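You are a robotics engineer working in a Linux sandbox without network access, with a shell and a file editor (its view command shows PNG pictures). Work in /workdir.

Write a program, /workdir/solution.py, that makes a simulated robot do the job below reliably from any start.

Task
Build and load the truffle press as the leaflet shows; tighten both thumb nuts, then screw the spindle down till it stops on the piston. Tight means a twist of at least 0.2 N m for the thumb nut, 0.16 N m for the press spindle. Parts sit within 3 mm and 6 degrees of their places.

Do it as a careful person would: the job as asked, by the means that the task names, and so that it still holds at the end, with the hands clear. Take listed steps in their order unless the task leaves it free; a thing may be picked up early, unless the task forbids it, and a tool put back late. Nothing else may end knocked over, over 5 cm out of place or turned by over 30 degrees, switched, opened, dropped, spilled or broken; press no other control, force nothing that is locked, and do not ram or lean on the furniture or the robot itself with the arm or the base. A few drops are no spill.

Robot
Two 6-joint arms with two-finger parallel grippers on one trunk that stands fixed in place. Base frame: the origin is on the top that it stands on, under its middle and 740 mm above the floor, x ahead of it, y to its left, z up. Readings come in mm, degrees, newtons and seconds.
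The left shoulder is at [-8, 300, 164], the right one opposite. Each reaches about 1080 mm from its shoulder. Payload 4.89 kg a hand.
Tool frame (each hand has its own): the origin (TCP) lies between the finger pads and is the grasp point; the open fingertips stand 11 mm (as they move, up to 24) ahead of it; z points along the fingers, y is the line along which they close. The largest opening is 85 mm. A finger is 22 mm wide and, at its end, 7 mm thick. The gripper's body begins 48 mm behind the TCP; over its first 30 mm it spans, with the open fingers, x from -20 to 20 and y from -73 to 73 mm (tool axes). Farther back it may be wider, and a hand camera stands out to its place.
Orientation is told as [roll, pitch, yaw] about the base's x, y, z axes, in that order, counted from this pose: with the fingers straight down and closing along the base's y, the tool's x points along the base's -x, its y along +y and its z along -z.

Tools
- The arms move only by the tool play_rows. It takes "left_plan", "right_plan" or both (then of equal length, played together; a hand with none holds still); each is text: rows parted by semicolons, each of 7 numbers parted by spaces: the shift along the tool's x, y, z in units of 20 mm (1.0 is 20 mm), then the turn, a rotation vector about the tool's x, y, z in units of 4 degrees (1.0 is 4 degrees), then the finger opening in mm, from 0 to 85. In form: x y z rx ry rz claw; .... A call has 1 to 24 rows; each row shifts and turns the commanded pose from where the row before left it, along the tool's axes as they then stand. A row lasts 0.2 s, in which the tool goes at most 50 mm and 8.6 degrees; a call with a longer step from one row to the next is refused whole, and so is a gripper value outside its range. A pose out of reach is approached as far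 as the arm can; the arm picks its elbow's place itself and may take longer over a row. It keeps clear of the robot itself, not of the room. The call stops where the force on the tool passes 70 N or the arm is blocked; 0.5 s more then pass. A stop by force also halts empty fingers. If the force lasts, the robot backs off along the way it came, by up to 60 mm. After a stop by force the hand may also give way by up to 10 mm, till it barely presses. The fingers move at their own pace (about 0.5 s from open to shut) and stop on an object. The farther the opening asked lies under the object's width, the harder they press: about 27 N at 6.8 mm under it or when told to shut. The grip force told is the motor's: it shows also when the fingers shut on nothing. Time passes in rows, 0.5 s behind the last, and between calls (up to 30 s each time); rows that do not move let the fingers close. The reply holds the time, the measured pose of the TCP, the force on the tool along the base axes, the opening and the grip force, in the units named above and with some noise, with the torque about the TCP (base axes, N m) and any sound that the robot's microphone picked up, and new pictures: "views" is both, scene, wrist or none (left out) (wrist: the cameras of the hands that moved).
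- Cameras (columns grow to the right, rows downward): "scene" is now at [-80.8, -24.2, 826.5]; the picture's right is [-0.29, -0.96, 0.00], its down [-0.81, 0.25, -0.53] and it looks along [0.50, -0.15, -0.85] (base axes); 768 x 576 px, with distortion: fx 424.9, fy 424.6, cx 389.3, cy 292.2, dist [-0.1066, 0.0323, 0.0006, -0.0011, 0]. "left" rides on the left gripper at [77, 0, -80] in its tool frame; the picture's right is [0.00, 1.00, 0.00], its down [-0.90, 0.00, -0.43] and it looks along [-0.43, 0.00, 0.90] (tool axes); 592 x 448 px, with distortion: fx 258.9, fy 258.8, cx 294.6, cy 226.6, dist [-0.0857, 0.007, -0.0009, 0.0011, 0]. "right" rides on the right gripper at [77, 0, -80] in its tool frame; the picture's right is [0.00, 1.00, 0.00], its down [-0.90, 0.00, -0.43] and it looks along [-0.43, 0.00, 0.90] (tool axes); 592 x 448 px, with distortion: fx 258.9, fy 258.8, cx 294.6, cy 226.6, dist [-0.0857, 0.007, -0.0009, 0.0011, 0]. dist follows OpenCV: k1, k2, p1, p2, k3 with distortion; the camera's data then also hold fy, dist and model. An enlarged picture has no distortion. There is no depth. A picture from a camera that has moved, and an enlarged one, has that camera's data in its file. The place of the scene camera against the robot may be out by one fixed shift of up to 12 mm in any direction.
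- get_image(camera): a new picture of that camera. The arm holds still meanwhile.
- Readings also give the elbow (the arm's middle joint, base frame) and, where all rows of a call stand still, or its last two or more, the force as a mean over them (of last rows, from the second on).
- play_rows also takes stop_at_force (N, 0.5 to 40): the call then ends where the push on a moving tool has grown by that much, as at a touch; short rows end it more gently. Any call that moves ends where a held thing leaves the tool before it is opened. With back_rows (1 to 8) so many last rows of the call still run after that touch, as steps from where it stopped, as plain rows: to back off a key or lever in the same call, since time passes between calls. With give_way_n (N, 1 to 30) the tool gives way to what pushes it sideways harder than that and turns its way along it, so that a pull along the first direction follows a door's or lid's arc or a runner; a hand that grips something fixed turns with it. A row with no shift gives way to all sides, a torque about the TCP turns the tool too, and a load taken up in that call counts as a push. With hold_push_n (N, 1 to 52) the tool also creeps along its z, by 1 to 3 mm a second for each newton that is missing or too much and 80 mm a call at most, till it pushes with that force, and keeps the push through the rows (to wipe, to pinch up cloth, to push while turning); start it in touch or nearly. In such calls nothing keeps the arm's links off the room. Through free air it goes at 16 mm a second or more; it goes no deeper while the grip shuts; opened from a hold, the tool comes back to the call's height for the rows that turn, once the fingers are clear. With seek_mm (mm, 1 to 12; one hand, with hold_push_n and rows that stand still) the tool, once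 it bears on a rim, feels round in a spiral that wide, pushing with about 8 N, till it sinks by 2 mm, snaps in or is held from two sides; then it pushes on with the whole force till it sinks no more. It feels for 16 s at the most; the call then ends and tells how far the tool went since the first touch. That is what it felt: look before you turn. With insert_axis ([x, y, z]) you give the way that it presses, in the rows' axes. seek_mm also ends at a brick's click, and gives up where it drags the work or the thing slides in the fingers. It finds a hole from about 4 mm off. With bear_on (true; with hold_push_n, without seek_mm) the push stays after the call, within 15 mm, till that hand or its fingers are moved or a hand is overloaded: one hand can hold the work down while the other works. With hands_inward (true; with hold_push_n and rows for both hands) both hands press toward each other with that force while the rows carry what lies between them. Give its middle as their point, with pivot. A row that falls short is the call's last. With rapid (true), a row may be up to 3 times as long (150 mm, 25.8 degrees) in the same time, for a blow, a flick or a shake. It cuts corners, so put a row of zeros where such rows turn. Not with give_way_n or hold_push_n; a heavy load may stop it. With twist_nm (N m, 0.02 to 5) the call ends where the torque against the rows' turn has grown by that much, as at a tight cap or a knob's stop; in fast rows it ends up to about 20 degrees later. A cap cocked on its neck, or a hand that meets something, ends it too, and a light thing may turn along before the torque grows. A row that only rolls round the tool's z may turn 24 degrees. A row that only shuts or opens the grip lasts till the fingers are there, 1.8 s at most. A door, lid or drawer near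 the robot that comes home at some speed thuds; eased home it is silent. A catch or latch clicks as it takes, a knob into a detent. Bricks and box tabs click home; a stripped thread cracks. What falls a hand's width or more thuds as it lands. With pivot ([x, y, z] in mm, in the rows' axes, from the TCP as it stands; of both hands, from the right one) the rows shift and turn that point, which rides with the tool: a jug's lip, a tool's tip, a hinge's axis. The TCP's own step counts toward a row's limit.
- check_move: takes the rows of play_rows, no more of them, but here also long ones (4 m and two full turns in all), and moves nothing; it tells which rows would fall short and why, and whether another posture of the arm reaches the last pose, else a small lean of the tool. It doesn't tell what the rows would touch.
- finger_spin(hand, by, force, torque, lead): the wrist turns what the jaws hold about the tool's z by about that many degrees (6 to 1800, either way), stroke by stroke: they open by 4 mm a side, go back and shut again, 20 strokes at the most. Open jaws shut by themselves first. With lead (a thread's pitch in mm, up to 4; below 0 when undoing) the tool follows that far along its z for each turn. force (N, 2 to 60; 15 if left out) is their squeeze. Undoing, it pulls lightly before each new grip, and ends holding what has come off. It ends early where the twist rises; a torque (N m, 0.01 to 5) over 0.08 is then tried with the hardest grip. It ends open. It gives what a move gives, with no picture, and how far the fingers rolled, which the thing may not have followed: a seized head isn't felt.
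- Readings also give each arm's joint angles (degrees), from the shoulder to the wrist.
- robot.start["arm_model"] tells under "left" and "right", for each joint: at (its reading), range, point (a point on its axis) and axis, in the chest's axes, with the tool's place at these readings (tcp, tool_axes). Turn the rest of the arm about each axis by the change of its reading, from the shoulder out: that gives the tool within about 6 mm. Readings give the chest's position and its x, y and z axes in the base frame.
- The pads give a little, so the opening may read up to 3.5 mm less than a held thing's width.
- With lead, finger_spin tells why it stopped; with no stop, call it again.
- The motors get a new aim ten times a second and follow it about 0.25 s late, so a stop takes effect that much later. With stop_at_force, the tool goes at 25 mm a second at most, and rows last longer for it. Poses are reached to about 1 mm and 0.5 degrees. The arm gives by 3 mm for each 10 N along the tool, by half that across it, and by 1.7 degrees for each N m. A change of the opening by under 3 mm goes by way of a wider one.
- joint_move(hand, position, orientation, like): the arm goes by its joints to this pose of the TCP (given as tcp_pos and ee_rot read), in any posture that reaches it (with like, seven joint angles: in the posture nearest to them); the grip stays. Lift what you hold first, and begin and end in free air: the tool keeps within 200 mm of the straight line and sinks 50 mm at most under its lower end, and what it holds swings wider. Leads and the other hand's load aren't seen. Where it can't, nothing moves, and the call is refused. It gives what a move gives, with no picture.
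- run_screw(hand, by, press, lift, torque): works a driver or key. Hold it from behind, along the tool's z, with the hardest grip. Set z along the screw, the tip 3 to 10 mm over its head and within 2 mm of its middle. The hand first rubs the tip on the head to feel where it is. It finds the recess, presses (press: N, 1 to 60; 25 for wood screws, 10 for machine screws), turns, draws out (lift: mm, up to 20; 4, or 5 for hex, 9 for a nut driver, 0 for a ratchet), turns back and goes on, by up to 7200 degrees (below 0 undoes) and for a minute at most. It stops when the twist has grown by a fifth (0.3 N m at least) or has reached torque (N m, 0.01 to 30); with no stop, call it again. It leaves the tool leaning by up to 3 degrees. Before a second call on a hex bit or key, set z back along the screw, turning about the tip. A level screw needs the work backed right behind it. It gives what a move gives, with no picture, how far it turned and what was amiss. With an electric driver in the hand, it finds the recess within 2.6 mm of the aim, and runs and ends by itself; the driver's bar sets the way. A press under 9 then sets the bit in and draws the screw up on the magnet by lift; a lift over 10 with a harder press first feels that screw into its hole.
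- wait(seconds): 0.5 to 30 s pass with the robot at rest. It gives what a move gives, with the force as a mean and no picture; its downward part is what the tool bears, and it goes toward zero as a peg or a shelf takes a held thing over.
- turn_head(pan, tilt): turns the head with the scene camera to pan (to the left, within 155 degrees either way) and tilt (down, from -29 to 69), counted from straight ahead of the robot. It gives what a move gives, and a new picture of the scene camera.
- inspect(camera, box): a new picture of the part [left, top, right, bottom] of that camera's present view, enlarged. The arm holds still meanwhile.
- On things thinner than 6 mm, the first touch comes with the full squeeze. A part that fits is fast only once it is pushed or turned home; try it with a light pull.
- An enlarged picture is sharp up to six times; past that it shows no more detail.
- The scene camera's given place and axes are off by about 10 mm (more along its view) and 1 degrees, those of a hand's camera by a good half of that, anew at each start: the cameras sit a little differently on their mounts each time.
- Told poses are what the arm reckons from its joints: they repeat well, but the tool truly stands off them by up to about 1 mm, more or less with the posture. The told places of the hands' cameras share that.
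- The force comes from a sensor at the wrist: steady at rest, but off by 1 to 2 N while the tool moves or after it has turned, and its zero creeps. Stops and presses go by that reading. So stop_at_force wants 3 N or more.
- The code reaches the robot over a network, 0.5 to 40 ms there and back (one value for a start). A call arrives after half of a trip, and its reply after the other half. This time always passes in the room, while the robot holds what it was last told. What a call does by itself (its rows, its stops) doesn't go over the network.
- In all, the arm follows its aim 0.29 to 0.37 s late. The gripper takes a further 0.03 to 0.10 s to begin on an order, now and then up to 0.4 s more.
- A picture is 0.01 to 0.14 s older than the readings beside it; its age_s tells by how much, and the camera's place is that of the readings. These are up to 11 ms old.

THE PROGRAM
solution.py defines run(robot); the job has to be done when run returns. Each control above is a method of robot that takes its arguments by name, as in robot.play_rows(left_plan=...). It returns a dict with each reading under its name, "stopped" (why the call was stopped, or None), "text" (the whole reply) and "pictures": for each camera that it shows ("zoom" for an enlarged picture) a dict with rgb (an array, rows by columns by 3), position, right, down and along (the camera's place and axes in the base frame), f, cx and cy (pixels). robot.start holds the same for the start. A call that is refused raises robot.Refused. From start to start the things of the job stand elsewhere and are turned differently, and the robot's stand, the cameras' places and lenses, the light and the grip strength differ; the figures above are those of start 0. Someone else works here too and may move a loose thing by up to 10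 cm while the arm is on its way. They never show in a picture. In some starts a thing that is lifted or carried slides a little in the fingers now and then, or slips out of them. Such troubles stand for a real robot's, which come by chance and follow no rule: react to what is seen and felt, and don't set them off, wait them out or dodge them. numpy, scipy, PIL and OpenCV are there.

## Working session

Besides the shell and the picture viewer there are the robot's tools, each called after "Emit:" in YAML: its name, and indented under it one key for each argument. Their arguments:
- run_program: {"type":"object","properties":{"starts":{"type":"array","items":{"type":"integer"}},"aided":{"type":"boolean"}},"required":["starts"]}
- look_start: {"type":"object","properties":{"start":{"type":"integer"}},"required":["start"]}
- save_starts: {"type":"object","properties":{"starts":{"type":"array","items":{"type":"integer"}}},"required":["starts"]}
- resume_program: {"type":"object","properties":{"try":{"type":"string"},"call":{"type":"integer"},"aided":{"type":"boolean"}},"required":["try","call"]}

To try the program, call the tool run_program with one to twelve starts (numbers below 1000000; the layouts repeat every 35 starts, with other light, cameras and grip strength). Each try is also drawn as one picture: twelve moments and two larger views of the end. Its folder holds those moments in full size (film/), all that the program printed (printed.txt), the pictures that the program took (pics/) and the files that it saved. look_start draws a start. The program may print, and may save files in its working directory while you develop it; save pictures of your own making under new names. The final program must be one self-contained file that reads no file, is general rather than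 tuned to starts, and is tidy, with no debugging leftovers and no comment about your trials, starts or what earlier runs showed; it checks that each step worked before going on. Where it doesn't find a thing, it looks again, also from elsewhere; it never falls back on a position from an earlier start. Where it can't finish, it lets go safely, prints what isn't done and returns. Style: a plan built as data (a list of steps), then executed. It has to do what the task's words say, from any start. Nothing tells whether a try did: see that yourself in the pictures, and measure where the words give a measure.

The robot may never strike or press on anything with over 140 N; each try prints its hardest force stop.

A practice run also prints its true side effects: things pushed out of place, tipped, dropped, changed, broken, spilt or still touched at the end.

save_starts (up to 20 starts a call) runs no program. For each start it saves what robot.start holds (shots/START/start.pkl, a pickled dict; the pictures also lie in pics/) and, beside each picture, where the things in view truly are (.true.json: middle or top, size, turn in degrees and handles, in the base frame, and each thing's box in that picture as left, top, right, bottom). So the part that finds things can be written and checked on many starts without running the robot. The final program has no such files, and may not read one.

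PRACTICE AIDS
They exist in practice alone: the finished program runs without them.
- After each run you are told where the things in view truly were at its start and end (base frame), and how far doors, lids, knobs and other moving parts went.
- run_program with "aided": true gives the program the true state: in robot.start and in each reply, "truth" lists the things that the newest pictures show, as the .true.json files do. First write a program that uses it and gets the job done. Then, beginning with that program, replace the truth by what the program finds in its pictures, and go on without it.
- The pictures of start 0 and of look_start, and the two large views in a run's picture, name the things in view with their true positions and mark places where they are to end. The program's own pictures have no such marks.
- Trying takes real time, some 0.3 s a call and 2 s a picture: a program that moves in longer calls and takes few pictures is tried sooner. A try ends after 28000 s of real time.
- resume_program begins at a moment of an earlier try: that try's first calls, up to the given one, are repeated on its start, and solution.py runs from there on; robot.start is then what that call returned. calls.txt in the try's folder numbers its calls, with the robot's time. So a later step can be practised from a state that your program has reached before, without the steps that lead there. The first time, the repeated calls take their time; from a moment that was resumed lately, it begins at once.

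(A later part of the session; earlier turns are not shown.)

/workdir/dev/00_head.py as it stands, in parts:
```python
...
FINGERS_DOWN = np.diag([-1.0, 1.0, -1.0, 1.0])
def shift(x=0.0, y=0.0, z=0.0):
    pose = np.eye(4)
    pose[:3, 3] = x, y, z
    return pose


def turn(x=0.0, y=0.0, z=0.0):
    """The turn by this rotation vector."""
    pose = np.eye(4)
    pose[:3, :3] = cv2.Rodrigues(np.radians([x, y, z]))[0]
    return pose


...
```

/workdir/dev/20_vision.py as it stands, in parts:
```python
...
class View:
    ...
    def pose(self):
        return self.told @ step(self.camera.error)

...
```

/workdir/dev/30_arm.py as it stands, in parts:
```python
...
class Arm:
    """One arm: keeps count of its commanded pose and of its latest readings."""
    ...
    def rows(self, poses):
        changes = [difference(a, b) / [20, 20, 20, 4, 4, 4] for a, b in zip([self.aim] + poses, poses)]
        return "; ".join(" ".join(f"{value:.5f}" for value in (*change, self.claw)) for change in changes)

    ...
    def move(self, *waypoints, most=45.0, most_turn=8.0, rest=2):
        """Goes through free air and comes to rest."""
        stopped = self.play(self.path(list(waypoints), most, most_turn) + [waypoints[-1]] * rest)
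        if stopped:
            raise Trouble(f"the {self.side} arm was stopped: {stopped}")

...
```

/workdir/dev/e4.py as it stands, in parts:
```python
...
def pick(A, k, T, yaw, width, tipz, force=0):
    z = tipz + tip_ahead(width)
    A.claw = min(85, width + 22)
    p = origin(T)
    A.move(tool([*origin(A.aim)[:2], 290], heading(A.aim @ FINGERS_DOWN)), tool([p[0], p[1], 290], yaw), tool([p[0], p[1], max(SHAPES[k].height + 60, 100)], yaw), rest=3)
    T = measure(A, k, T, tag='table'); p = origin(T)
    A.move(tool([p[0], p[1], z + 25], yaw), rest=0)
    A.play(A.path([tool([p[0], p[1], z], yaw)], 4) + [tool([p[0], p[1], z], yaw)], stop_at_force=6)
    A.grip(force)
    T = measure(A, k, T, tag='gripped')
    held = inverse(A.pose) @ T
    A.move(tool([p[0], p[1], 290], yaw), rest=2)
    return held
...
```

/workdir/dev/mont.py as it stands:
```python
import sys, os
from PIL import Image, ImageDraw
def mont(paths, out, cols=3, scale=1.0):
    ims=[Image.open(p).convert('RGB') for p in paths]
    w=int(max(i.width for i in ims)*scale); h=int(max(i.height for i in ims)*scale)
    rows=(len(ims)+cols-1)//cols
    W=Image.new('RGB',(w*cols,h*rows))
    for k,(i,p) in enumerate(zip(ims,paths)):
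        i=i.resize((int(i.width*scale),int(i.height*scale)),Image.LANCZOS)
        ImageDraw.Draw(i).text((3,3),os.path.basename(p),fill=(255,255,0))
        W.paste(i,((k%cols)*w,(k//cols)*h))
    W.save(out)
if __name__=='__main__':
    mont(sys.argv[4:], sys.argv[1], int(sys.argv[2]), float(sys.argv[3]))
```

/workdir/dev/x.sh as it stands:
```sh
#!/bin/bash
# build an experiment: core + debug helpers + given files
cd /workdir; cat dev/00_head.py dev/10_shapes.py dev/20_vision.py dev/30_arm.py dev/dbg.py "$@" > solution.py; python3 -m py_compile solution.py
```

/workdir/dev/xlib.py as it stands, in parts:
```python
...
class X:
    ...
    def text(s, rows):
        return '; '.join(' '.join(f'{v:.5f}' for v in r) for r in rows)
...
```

```bash
cd /workdir; d=$(ls -d runs/* | tail -1); echo $d; grep -v "play_r.* \[[-0-9., ]*\] \[[-0-9., ]*\] F" $d/printed.txt | cut -c1-200 | head -100
```

```text
runs/006_start0
cal [-3.15  1.45 -5.73  0.22  0.15 -0.06] [('frame', 4), ('cup', 3), ('holder', 4), ('die', 3), ('barrel', 5), ('piston', 5), ('crossbar', 4), ('nut', 3), ('nut2', 3), ('stand', 4)]
cal [-3.25  1.67 -5.8   0.25  0.17 -0.08] [('frame', 5), ('cup', 3), ('holder', 4), ('die', 4), ('barrel', 5), ('piston', 5), ('crossbar', 4), ('nut', 3), ('nut2', 3), ('stand', 4)]
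== cup
   fit cup table support 0.95 change [ 0.76  1.04  0.    0.    0.   -0.06] pose [ 150.94 -151.29    0.      0.      0.     69.64]
   fit cup gripped support 0.94 change [-0.07  0.28  0.    0.    0.   -0.05] pose [ 150.66 -151.26    0.      0.      0.     69.59]
   fit frame target support 0.85 change [0.01 0.1  0.   0.   0.   0.08] pose [ 390.59 -254.96    0.      0.      0.    -90.02]
   fit cup inhand support 0.86 change [-1.36  0.02  0.14  0.16 -0.08  0.  ] pose [ 390.17 -254.14  169.54    0.23   -0.27  -70.11]
   inhand change [-1.36  0.02  0.14  0.16 -0.08  0.  ]
stopped in row 9 (right hand): the force on the tool changed by as much as was asked; the commanded pose now lies on the row's line, as far along as the tool got
   part at [ 390.58 -255.09   16.6     0.04   -0.09  -70.61] force [ 0.  -0.3  0.4]
   fit cup placed support 0.94 change [-1.01  0.48  1.1   0.11 -0.06 -0.  ] pose [ 390.7  -253.86   17.1     0.11   -0.06  -70.6 ]
   truth [([390.0, -255.0, 95.0], 0), ([390.0, -254.0, 29.0], 0)]
== holder
   fit holder table support 0.96 change [ 0.16  0.84  0.    0.    0.   -0.05] pose [376.42 -76.35   0.     0.     0.   -14.15]
   fit holder gripped support 0.84 change [-0.53  0.33  0.    0.    0.    0.18] pose [375.99 -75.89   0.     0.     0.   -13.96]
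   fit frame target support 0.69 change [ 0.1   0.52  0.    0.    0.   -0.17] pose [ 391.11 -255.07    0.      0.      0.    -90.18]
   fit holder inhand support 0.71 change [-0.97 -0.56  0.89  0.   -0.1   0.62] pose [ 389.94 -254.08  195.69   -0.21   -0.15  -89.05]
   inhand change [-0.97 -0.56  0.89  0.   -0.1   0.62]
None
stopped in row 7 (right hand): the force on the tool changed by as much as was asked; the commanded pose now lies on the row's line, as far along as the tool got
stopped in row 2 (right hand): the force on the tool changed by as much as was asked; the commanded pose now lies on the row's line, as far along as the tool got
stopped in row 4 (right hand): the force on the tool changed by as much as was asked; the commanded pose now lies on the row's line, as far along as the tool got
   part at [ 391.07 -254.82  166.     -0.28    0.02  -90.16] force [ 0.   0.  -0.3]
   fit holder placed support 0.24 change [-2.78 -2.58 -0.74 -0.46  0.77  0.6 ] pose [ 388.54 -252.28   54.26   -0.46    0.77  -89.58]
   truth [([390.0, -255.0, 95.0], 0), ([390.0, -254.0, 175.0], 0)]
== die
   fit die table support 0.84 change [-0.75  0.44  0.    0.    0.   -0.03] pose [ 178.91 -248.82    0.      0.      0.    -44.8 ]
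   fit die gripped support 0.84 change [ 0.15  0.09  0.    0.    0.   -0.03] pose [ 179.08 -248.86    0.      0.      0.    -44.82]
   fit holder target support 0.28 change [-0.04  1.64  0.    0.    0.   -0.16] pose [ 392.75 -255.03   55.      0.      0.    -90.35]
   fit die inhand support 0.19 change [ 0.36  1.14  0.82 -0.71 -0.84  0.  ] pose [ 390.14 -257.19  242.52   -0.64   -0.63  174.98]
   inhand change [ 0.36  1.14  0.82 -0.71 -0.84  0.  ]
stopped in row 22 (right hand): the force on the tool changed by as much as was asked; the commanded pose now lies on the row's line, as far along as the tool got
   part at [ 393.5  -255.09   69.9     0.07    0.21  174.98] force [-0.1 -0.4  0.5]
   fit die placed support 0.24 change [ 2.1  -2.2  -2.15  0.53 -0.42  0.  ] pose [ 390.85 -252.65   56.85    0.53   -0.42  174.89]
   truth [([390.0, -255.0, 95.0], 0), ([179.0, -250.0, 8.0], 0)]
== barrel
   fit barrel table support 0.69 change [ 0.25  0.04  0.    0.    0.   -0.01] pose [ 523.41 -170.88    0.      0.      0.    104.31]
   fit barrel gripped support 0.34 change [-2.69 -3.58  0.    0.    0.   -0.  ] pose [ 527.54 -172.6     0.      0.      0.    104.31]
   fit holder target support 0.25 change [-2.44 -2.    0.    0.    0.   -0.2 ] pose [ 390.76 -252.58   55.      0.      0.    -90.55]
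   fit barrel inhand support 0.26 change [ 0.81  0.03 -1.04 -0.66 -0.68  0.  ] pose [ 391.02 -254.51  114.28   -1.     -0.8    53.92]
   inhand change [ 0.81  0.03 -1.04 -0.66 -0.68  0.  ]
None
   part at [ 390.96 -252.38   59.22   -0.34   -0.12   53.91] force [0.1 0.  0.9]
   fit barrel placed support 0.22 change [-0.09 -2.35 -0.9   0.69 -0.06 -0.01] pose [ 392.62 -254.03   62.1     0.69   -0.06   54.03]
   truth [([390.0, -255.0, 95.0], 0), ([523.0, -171.0, 40.0], 0)]
== roll
   fit roll table support 0.47 change [ 0.8   0.74  0.    0.    0.   -7.88] pose [ 482.32 -272.93    0.      0.      0.   -127.88]
   fit roll gripped support 0.66 change [  0.35   0.13   0.     0.     0.   -10.58] pose [ 482.21 -273.28    0.      0.      0.   -138.46]
   fit barrel target support 0.18 change [ 2.34 -3.11  0.    0.    0.   -0.  ] pose [ 394.66 -252.51   63.      0.      0.     54.03]
   fit roll inhand support 0.59 change [-0.42 -0.68  0.43 -0.69 -0.09 -0.09] pose [ 389.08 -254.77  148.03   -0.48   -0.    -98.95]
   inhand change [-0.42 -0.68  0.43 -0.69 -0.09 -0.09]
None
None
None
   part at [ 395.08 -252.68   96.1     0.21    0.08  -98.96] force [ 0.   0.  -1.5]
   fit roll placed support 0.17 change [ 2.75 -1.46 -1.36 -0.15 -0.12 -0.5 ] pose [ 392.8  -255.01   73.64   -0.15   -0.12  -99.24]
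   truth [([390.0, -255.0, 95.0], 0), ([395.0, -252.0, 49.0], 0)]
== piston
   fit piston table support 0.92 change [-0.5   0.29  0.    0.    0.   -0.01] pose [ 285.4  -213.59    0.      0.      0.    -14.34]
   fit piston gripped support 0.83 change [-0.15  0.25  0.    0.    0.   -0.  ] pose [ 285.32 -213.31    0.      0.      0.    -14.34]
Traceback (most recent call last):
  File "solution.py", line 564, in run
    try: work(robot)
         ~~~~^^^^^^^
  File "solution.py", line 639, in work
    A.move(shift(z=260) @ G @ inverse(held), shift(z=max(entry + 6, 196 - SHAPES[k].height)) @ G @ inverse(held), rest=3)
    ~~~~~~^^^^^^^^^^^^^^^^^^^^^^^^^^^^^^^^^^^^^^^^^^^^^^^^^^^^^^^^^^^^^^^^^^^^^^^^^^^^^^^^^^^^^^^^^^^^^^^^^^^^^^^^^^^^^^^
  File "solution.py", line 497, in move
    raise Trouble(f"the {self.side} arm was stopped: {stopped}")
<run_path>.Trouble: the right arm was stopped: stopped in row 13 (right hand): the held thing left the tool; the commanded pose is now the measured one
```

```bash
cd /workdir; d=$(ls -d runs/* | tail -1); sed -n '/== cup/,/== barrel/p' $d/printed.txt | grep '^  \[' | sed 's/the commanded pose.*//; s/(right hand): the force on the tool changed by as much as was asked//; s/stop_at_force/saf/' | cut -c1-220
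```

```text
  [13] 31.6 play_r24  [151.9, -152.5, 289.8] [0.2, 0.2, 90.2] F[-2.1, -1.8, 1.5] M[0.37, -0.27, -0.16] o78.0 g0.1 
  [14] 33.9 play_r8  [151.8, -152.7, 99.8] [-0.1, 0.1, 90.1] F[-1.8, -2.0, 2.2] M[0.39, -0.2, -0.14] o78.0 g0.1 
  [16] 34.9 play_r1  [150.3, -151.9, 54.9] [0.0, 0.2, 90.1] F[-2.1, -2.3, 1.7] M[0.44, -0.24, -0.16] o78.0 g0.1 
  [17] 37.2 play_r8 {'saf': 6} [150.6, -151.3, 29.5] [-0.1, 0.1, 90.1] F[-0.2, 0.2, 0.2] M[-0.03, -0.02, 0.01] o78.0 g0.1 
  [18] 38.4 play_r2  [150.6, -151.4, 29.7] [-0.1, 0.1, 90.1] F[0.3, -0.2, 0.0] M[0.0, 0.02, 0.0] o56.2 g26.9 
  [20] 40.9 play_r8  [150.7, -151.8, 289.3] [-0.1, 0.1, 90.1] F[0.6, 0.2, -1.2] M[-0.04, 0.07, -0.02] o56.2 g26.4 
  [21] 46.2 play_r23  [390.5, -255.2, 199.1] [-0.1, -0.1, -49.6] F[2.7, 3.4, -2.4] M[-0.65, 0.31, 0.26] o55.8 g26.0 
  [24] 49.7 play_r12  [390.6, -254.9, 52.6] [-0.1, -0.1, -50.1] F[3.2, 3.5, -2.7] M[-0.66, 0.38, 0.26] o55.8 g25.8 
  [25] 52.0 play_r12 {'saf': 4} [390.5, -254.9, 46.3] [-0.1, 0.0, -50.1] F[0.0, -0.3, 0.4] M[0.08, 0.01, -0.02] o55.8 g26.2 stopped in row 9 ; 
  [26] 53.3 play_r2  [390.5, -254.9, 46.3] [-0.1, 0.0, -50.1] F[-0.2, -0.3, -0.1] M[0.06, -0.02, -0.01] o65.5 g0.0 
  [27] 55.6 play_r8  [390.3, -254.8, 85.9] [-0.1, 0.0, -50.1] F[-0.4, -0.1, -0.3] M[0.03, -0.06, -0.01] o65.5 g0.1 
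  [29] 61.0 play_r23  [375.4, -77.5, 99.6] [0.0, 0.0, 26.2] F[-1.4, -2.3, 0.6] M[0.41, -0.16, -0.17] o84.6 g0.2 
  [31] 62.3 play_r2  [375.6, -76.2, 47.2] [0.0, 0.0, 26.2] F[-1.6, -2.0, 1.3] M[0.37, -0.2, -0.15] o84.6 g0.0 
  [32] 64.6 play_r8 {'saf': 6} [375.6, -76.5, 21.6] [0.0, 0.0, 26.2] F[0.3, 0.1, -0.4] M[-0.01, 0.04, -0.01] o84.6 g0.0 
  [33] 65.8 play_r2  [375.6, -76.5, 21.5] [-0.1, 0.0, 26.2] F[0.5, 0.2, -0.3] M[-0.02, 0.06, -0.01] o61.6 g26.3 
  [35] 68.3 play_r8  [375.5, -76.1, 288.8] [-0.1, 0.0, 26.1] F[-0.1, -0.3, -1.5] M[0.04, -0.01, -0.01] o61.6 g26.9 
  [36] 72.0 play_r15  [389.9, -254.8, 216.3] [-0.3, 0.1, -49.5] F[1.7, 2.0, -1.9] M[-0.38, 0.18, 0.15] o61.2 g26.0 
  [39] 73.7 play_r3  [390.1, -254.7, 213.4] [-0.3, 0.1, -50.0] F[1.3, 1.8, -2.1] M[-0.35, 0.14, 0.15] o61.2 g26.5 
  [40] 74.8 play_r2  [391.0, -255.1, 213.2] [-0.3, 0.1, -50.0] F[1.1, 2.0, -2.7] M[-0.38, 0.12, 0.15] o61.2 g26.0 
  [41] 75.8 play_r2  [390.0, -254.8, 213.4] [-0.3, 0.1, -50.0] F[1.3, 1.6, -2.6] M[-0.31, 0.15, 0.15] o61.2 g26.2 
  [42] 76.9 play_r2  [390.0, -254.8, 213.3] [-0.3, 0.1, -50.0] F[1.3, 1.3, -2.7] M[-0.27, 0.15, 0.14] o61.2 g26.5 
  [43] 79.6 play_r10 {'saf': 5} [390.3, -254.9, 191.2] [-0.3, 0.1, -50.0] F[0.4, 0.7, -0.7] M[-0.09, 0.05, 0.01] o61.2 g26.2 
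  [44] 81.5 play_r14 {'saf': 5} [390.5, -254.7, 187.5] [-0.3, 0.2, -50.0] F[0.1, -0.4, 0.3] M[0.06, 0.01, 0.0] o61.2 g26.7 stopped in row 7 ; 
  [45] 82.5 play_r21 {'saf': 5} [390.5, -254.6, 187.5] [-0.3, 0.2, -50.0] F[0.0, 0.1, 0.8] M[-0.08, 0.01, -0.02] o61.2 g25.6 stopped in row 2 ; 
  [46] 83.8 play_r24 {'saf': 4} [390.5, -254.6, 187.5] [-0.3, 0.2, -50.0] F[0.0, 0.0, -0.3] M[0.07, -0.03, 0.0] o61.2 g26.7 stopped in row 4 ; 
  [47] 85.0 play_r2  [390.5, -254.6, 187.5] [-0.3, 0.2, -50.0] F[-0.3, -0.4, -0.4] M[0.04, -0.05, 0.01] o71.8 g0.1 
  [48] 87.1 play_r7  [390.0, -254.6, 227.3] [-0.3, 0.2, -50.0] F[0.1, -0.3, 0.0] M[0.04, 0.01, -0.02] o71.8 g0.1 
  [50] 92.8 play_r24  [179.1, -250.3, 137.3] [0.1, 0.1, 90.1] F[-3.1, -3.5, 2.7] M[0.68, -0.37, -0.25] o55.0 g0.2 
  [51] 94.2 play_r4  [178.5, -251.0, 98.9] [-0.1, 0.1, 90.1] F[-2.7, -2.7, 2.7] M[0.56, -0.29, -0.24] o55.0 g0.2 
  [53] 95.2 play_r1  [178.7, -249.9, 93.9] [0.0, 0.1, 90.1] F[-2.3, -4.0, 3.1] M[0.73, -0.25, -0.26] o55.0 g0.1 right hand out of reach, approached as far as the arm can: row 1 (row 1: the arm would meet the robot's body
  [54] 96.1 play_r8 {'saf': 6} [178.7, -249.9, 93.9] [0.0, 0.1, 90.1] F[0.0, 0.0, -0.1] M[0.0, 0.0, 0.0] o55.0 g0.0 right hand out of reach, approached as far as the arm can: row 1 (row 1: the arm would meet the robot's 
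  [55] 97.6 play_r2  [178.7, -249.9, 93.9] [0.0, 0.1, 90.1] F[0.0, -0.3, 0.0] M[0.05, -0.01, 0.0] o0.0 g21.5 
  [57] 100.0 play_r8  [178.1, -249.9, 350.3] [-0.1, 0.1, 90.1] F[-0.8, 0.6, -1.2] M[-0.07, -0.12, -0.01] o0.0 g22.1 
  [58] 105.3 play_r23  [389.9, -254.9, 335.6] [0.1, -0.1, -50.1] F[2.4, 3.5, -3.0] M[-0.66, 0.25, 0.26] o0.0 g22.0 
  [61] 108.1 play_r9  [392.3, -255.2, 231.1] [0.1, -0.1, -50.1] F[2.2, 3.7, -2.9] M[-0.69, 0.23, 0.26] o0.0 g21.6 
  [62] 109.2 play_r2  [392.5, -254.3, 230.9] [0.1, -0.1, -50.1] F[2.3, 3.8, -2.8] M[-0.71, 0.24, 0.25] o0.0 g22.0 
  [63] 114.6 play_r24 {'saf': 4} [392.6, -254.1, 207.7] [0.1, -0.1, -50.1] F[0.0, -0.5, 0.5] M[0.07, 0.02, 0.01] o0.0 g21.3 
  [64] 120.1 play_r24 {'saf': 4} [392.8, -254.2, 183.9] [0.1, -0.1, -50.1] F[0.1, 0.6, 0.0] M[-0.07, 0.0, 0.0] o0.0 g21.3 
  [65] 125.0 play_r24 {'saf': 4} [392.8, -253.9, 163.8] [0.1, -0.1, -50.1] F[-0.1, -0.4, 0.5] M[0.04, 0.0, -0.01] o0.0 g17.0 stopped in row 22 ; 
  [66] 130.8 play_r2  [392.5, -254.3, 165.5] [-0.1, -0.2, -50.1] F[-3.5, -1.3, 5.3] M[-0.11, 0.05, -0.02] o9.0 g0.1 
  [67] 132.9 play_r7  [392.0, -253.5, 203.4] [0.1, -0.1, -50.1] F[-0.1, -0.3, -1.4] M[0.05, -0.02, -0.02] o9.0 g0.0 
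```

View /workdir/runs/006_start0/film.png

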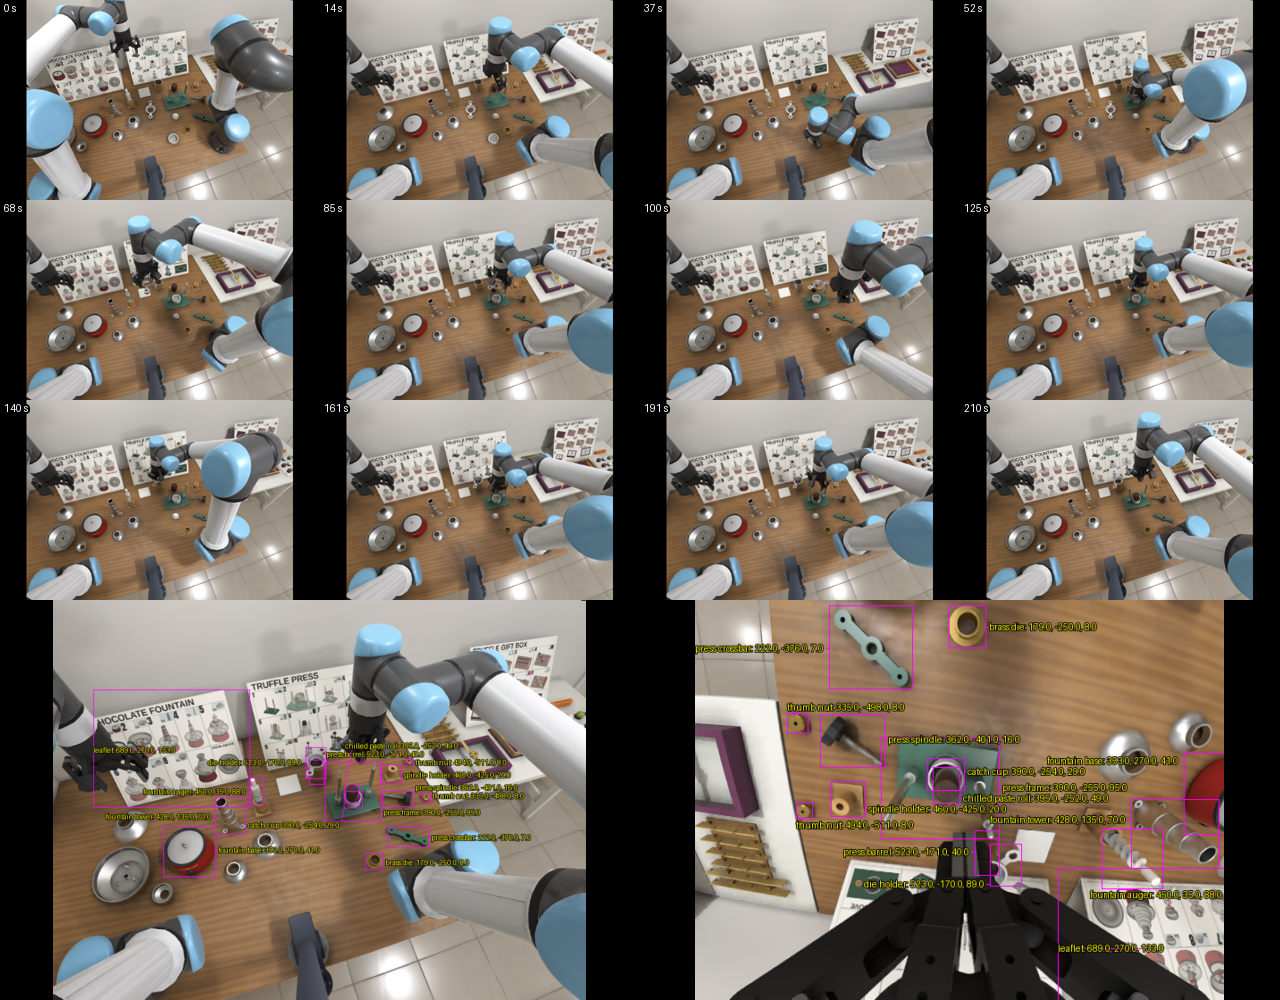

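```bash
cd /workdir
d=runs/006_start0; ls $d/*.png | head -12 | tr '\n' ' '; python3 dev/mont.py /tmp/a.png 2 0.8 $d/v019_cup_gripped.png $d/v023_cup_inhand.png $d/v034_holder_gripped.png $d/v038_holder_inhand.png
cat > dev/e5.py <<'EOF'
def tool(p, yaw, tilt=0):
    return shift(*p) @ turn(z=yaw) @ turn(y=tilt) @ FINGERS_DOWN
def run(robot):
    L, A = Arm(robot, 'left'), Arm(robot, 'right')
    L.move(tool([400, 300, 330], 0))
    A.move(tool([400, -600, 330], 0), tool([400, -300, 300], 0))
    out = []
    def check(*T):
        t0 = time.time()
        r = robot.check_move(right_plan=A.rows(list(T)))
        return r
    for T in (tool([179, -250, 30], 90), tool([179, -250, 30], 0), tool([120, -350, 30], 0), tool([1200, -250, 30], 0)):
        r = check(shift(z=300 - T[2, 3]) @ T, T); print({k: v for k, v in r.items() if k not in ('truth', 'pictures')})
    t0 = time.time()
    for rad in (160, 180, 200, 215, 230, 250):
        for z in (25, 100, 200, 300):
            line = ''
            for yaw in (-135, -90, -45, 0, 45, 90, 135, 170):
                p = [60 + rad * np.cos(0.6), -420 + rad * np.sin(0.6), z]
                T = tool(p, yaw)
                r = check(tool([60 + 300 * np.cos(0.6), -420 + 300 * np.sin(0.6), 300], yaw), shift(z=300 - z) @ T, T)
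                out.append((T, r['text']))
    print(time.time() - t0)
    pickle.dump(out, open('reach.pkl', 'wb'))
EOF
dev/x.sh dev/e5.py
```

```text
runs/006_start0/film.png runs/006_start0/v015_cup_table.png runs/006_start0/v019_cup_gripped.png runs/006_start0/v022_frame_target.png runs/006_start0/v023_cup_inhand.png runs/006_start0/v028_cup_placed.png runs/006_start0/v030_holder_table.png runs/006_start0/v034_holder_gripped.png runs/006_start0/v037_frame_target.png runs/006_start0/v038_holder_inhand.png runs/006_start0/v049_holder_placed.png runs/006_start0/v052_die_table.png 
```

View /tmp/a.png

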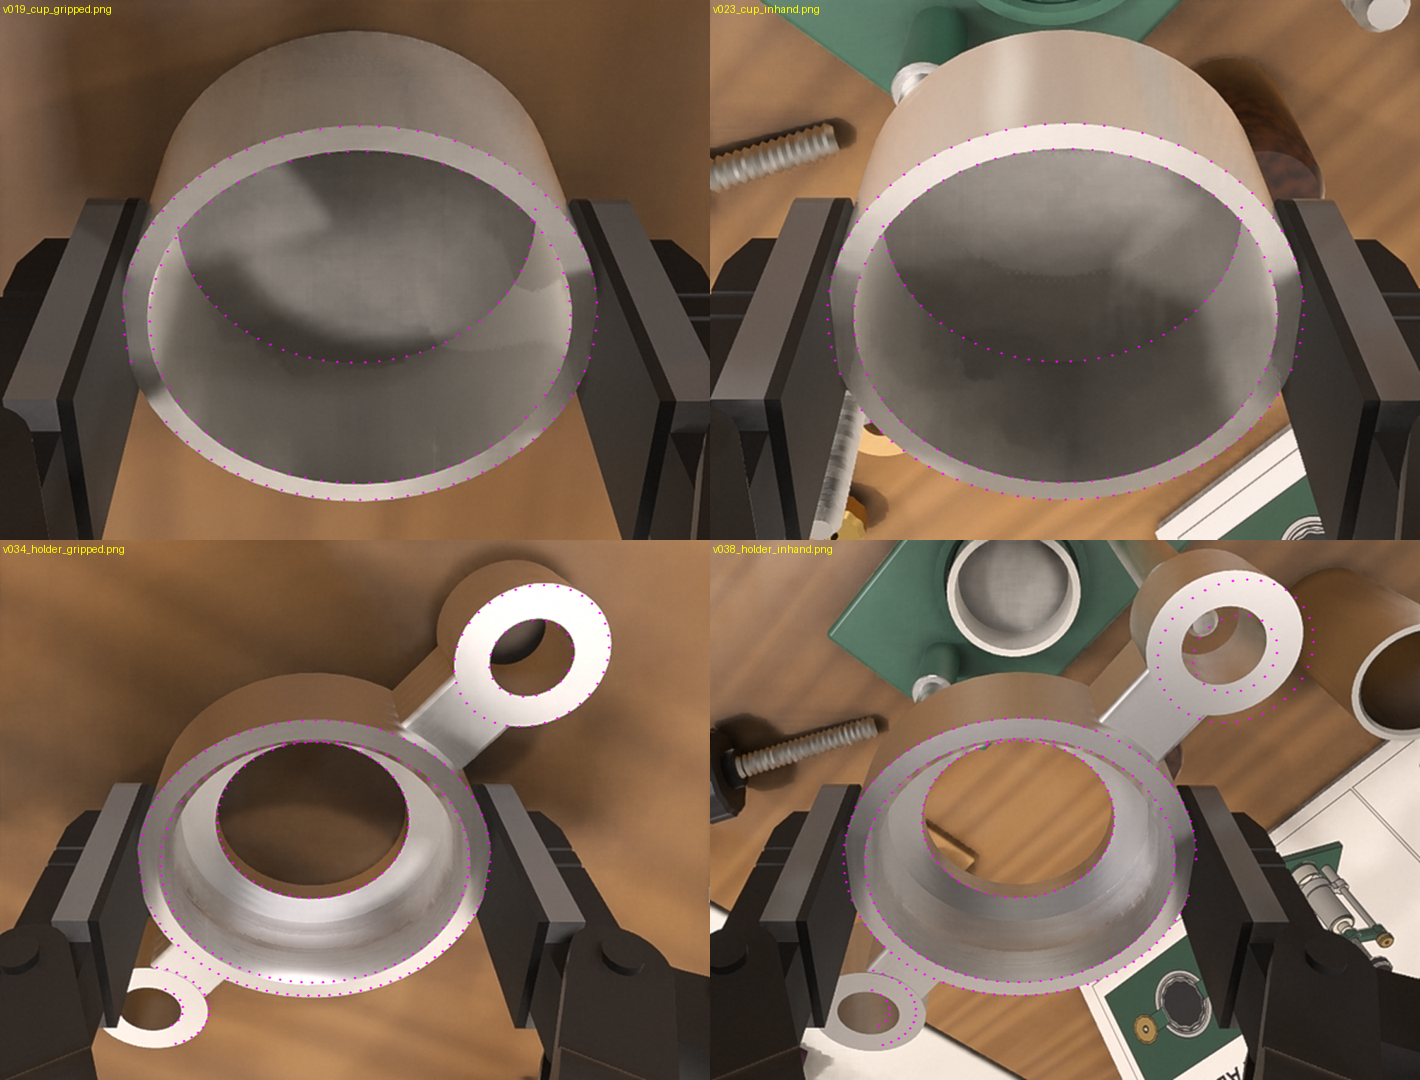

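Emit:
run_program:
  starts: [0]
  aided: true

```text
start 0: the program ran to its end; ended at 10 s after 198 calls; force stops 0; side effects: none; picture: runs/007_start0/film.png
truly, at the start (base frame, mm): press frame middle [390.0, -255.0, 95.0], turned -90.0 degrees; catch cup middle [151.0, -152.0, 13.0], turned 70.0 degrees; die holder middle [375.0, -77.0, 9.0], turned -14.0 degrees; brass die middle [179.0, -250.0, 8.0], turned -42.0 degrees; press barrel middle [522.0, -171.0, 40.0], turned 106.0 degrees; chilled paste roll middle [482.0, -272.0, 29.0], turned -120.0 degrees; press piston middle [285.0, -214.0, 12.0], turned -15.0 degrees; press crossbar middle [222.0, -376.0, 7.0], turned 51.0 degrees; thumb nut middle [494.0, -511.0, 8.0], turned 49.0 degrees; thumb nut middle [335.0, -498.0, 8.0], turned 156.0 degrees; press spindle middle [362.0, -401.0, 16.0], turned -33.0 degrees; fountain auger middle [450.0, 35.0, 88.0], turned -90.0 degrees; auger holder middle [450.0, 35.0, 30.0], turned -90.0 degrees; small white board middle [523.0, -70.0, 2.0], turned -90.0 degrees; leaflet middle [698.0, -223.0, 133.0], turned -90.0 degrees; fountain tower middle [428.0, 135.0, 70.0], turned -90.0 degrees
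truly, at the end (base frame, mm): press frame middle [390.0, -255.0, 95.0], turned -90.0 degrees; catch cup middle [151.0, -152.0, 13.0], turned 70.0 degrees; die holder middle [375.0, -77.0, 9.0], turned -14.0 degrees; brass die middle [179.0, -250.0, 8.0], turned -42.0 degrees; press barrel middle [522.0, -171.0, 40.0], turned 106.0 degrees; chilled paste roll middle [482.0, -272.0, 29.0], turned -120.0 degrees; press piston middle [285.0, -214.0, 12.0], turned -15.0 degrees; press crossbar middle [222.0, -376.0, 7.0], turned 51.0 degrees; thumb nut middle [494.0, -511.0, 8.0], turned 49.0 degrees; thumb nut middle [335.0, -498.0, 8.0], turned 156.0 degrees; press spindle middle [362.0, -401.0, 16.0], turned -33.0 degrees; fountain base middle [353.0, 270.0, 41.0], turned -90.0 degrees; spindle holder middle [460.0, -425.0, 20.0], turned -90.0 degrees; fountain tower middle [428.0, 135.0, 70.0], turned -90.0 degrees; fountain auger middle [450.0, 35.0, 88.0], turned -90.0 degrees; leaflet middle [698.0, -223.0, 133.0], turned -90.0 degrees
{'stopped': None, 'text': "right hand would fall short: row 2 (row 2: the arm would meet the robot's body; short by 124.0 mm and 0.0 degrees; no clear posture reaches the last pose from here; it does with the tool turned by [0.0, -15.0, 0.0] degrees about the base axes)", 'right hand would fall short': "row 2 (row 2: the arm would meet the robot's body; short by 124.0 mm and 0.0 degrees; no clear posture reaches the last pose from here; it does with the tool turned by [0.0, -15.0, 0.0] degrees about the base axes)"}
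{'stopped': None, 'text': "right hand would fall short: row 2 (row 2: the arm would meet the robot's body; short by 100.0 mm and 0.0 degrees; no clear posture reaches the last pose from here; it does with the tool turned by [-15.0, 0.0, 0.0] degrees about the base axes)", 'right hand would fall short': "row 2 (row 2: the arm would meet the robot's body; short by 100.0 mm and 0.0 degrees; no clear posture reaches the last pose from here; it does with the tool turned by [-15.0, 0.0, 0.0] degrees about the base axes)"}
{'stopped': None, 'text': "right hand would fall short: row 1, 2 (row 1: the arm can't take that pose from this posture; short by 49.0 mm and 0.0 degrees; no clear posture reaches the last pose from here)", 'right hand would fall short': "row 1, 2 (row 1: the arm can't take that pose from this posture; short by 49.0 mm and 0.0 degrees; no clear posture reaches the last pose from here)"}
{'stopped': None, 'text': 'right hand would fall short: row 1, 2 (row 1: joint 3 at its end (1 is at the shoulder); short by 318.0 mm and 0.0 degrees; no clear posture reaches the last pose from here)', 'right hand would fall short': 'row 1, 2 (row 1: joint 3 at its end (1 is at the shoulder); short by 318.0 mm and 0.0 degrees; no clear posture reaches the last pose from here)'}
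19.17678928375244
```

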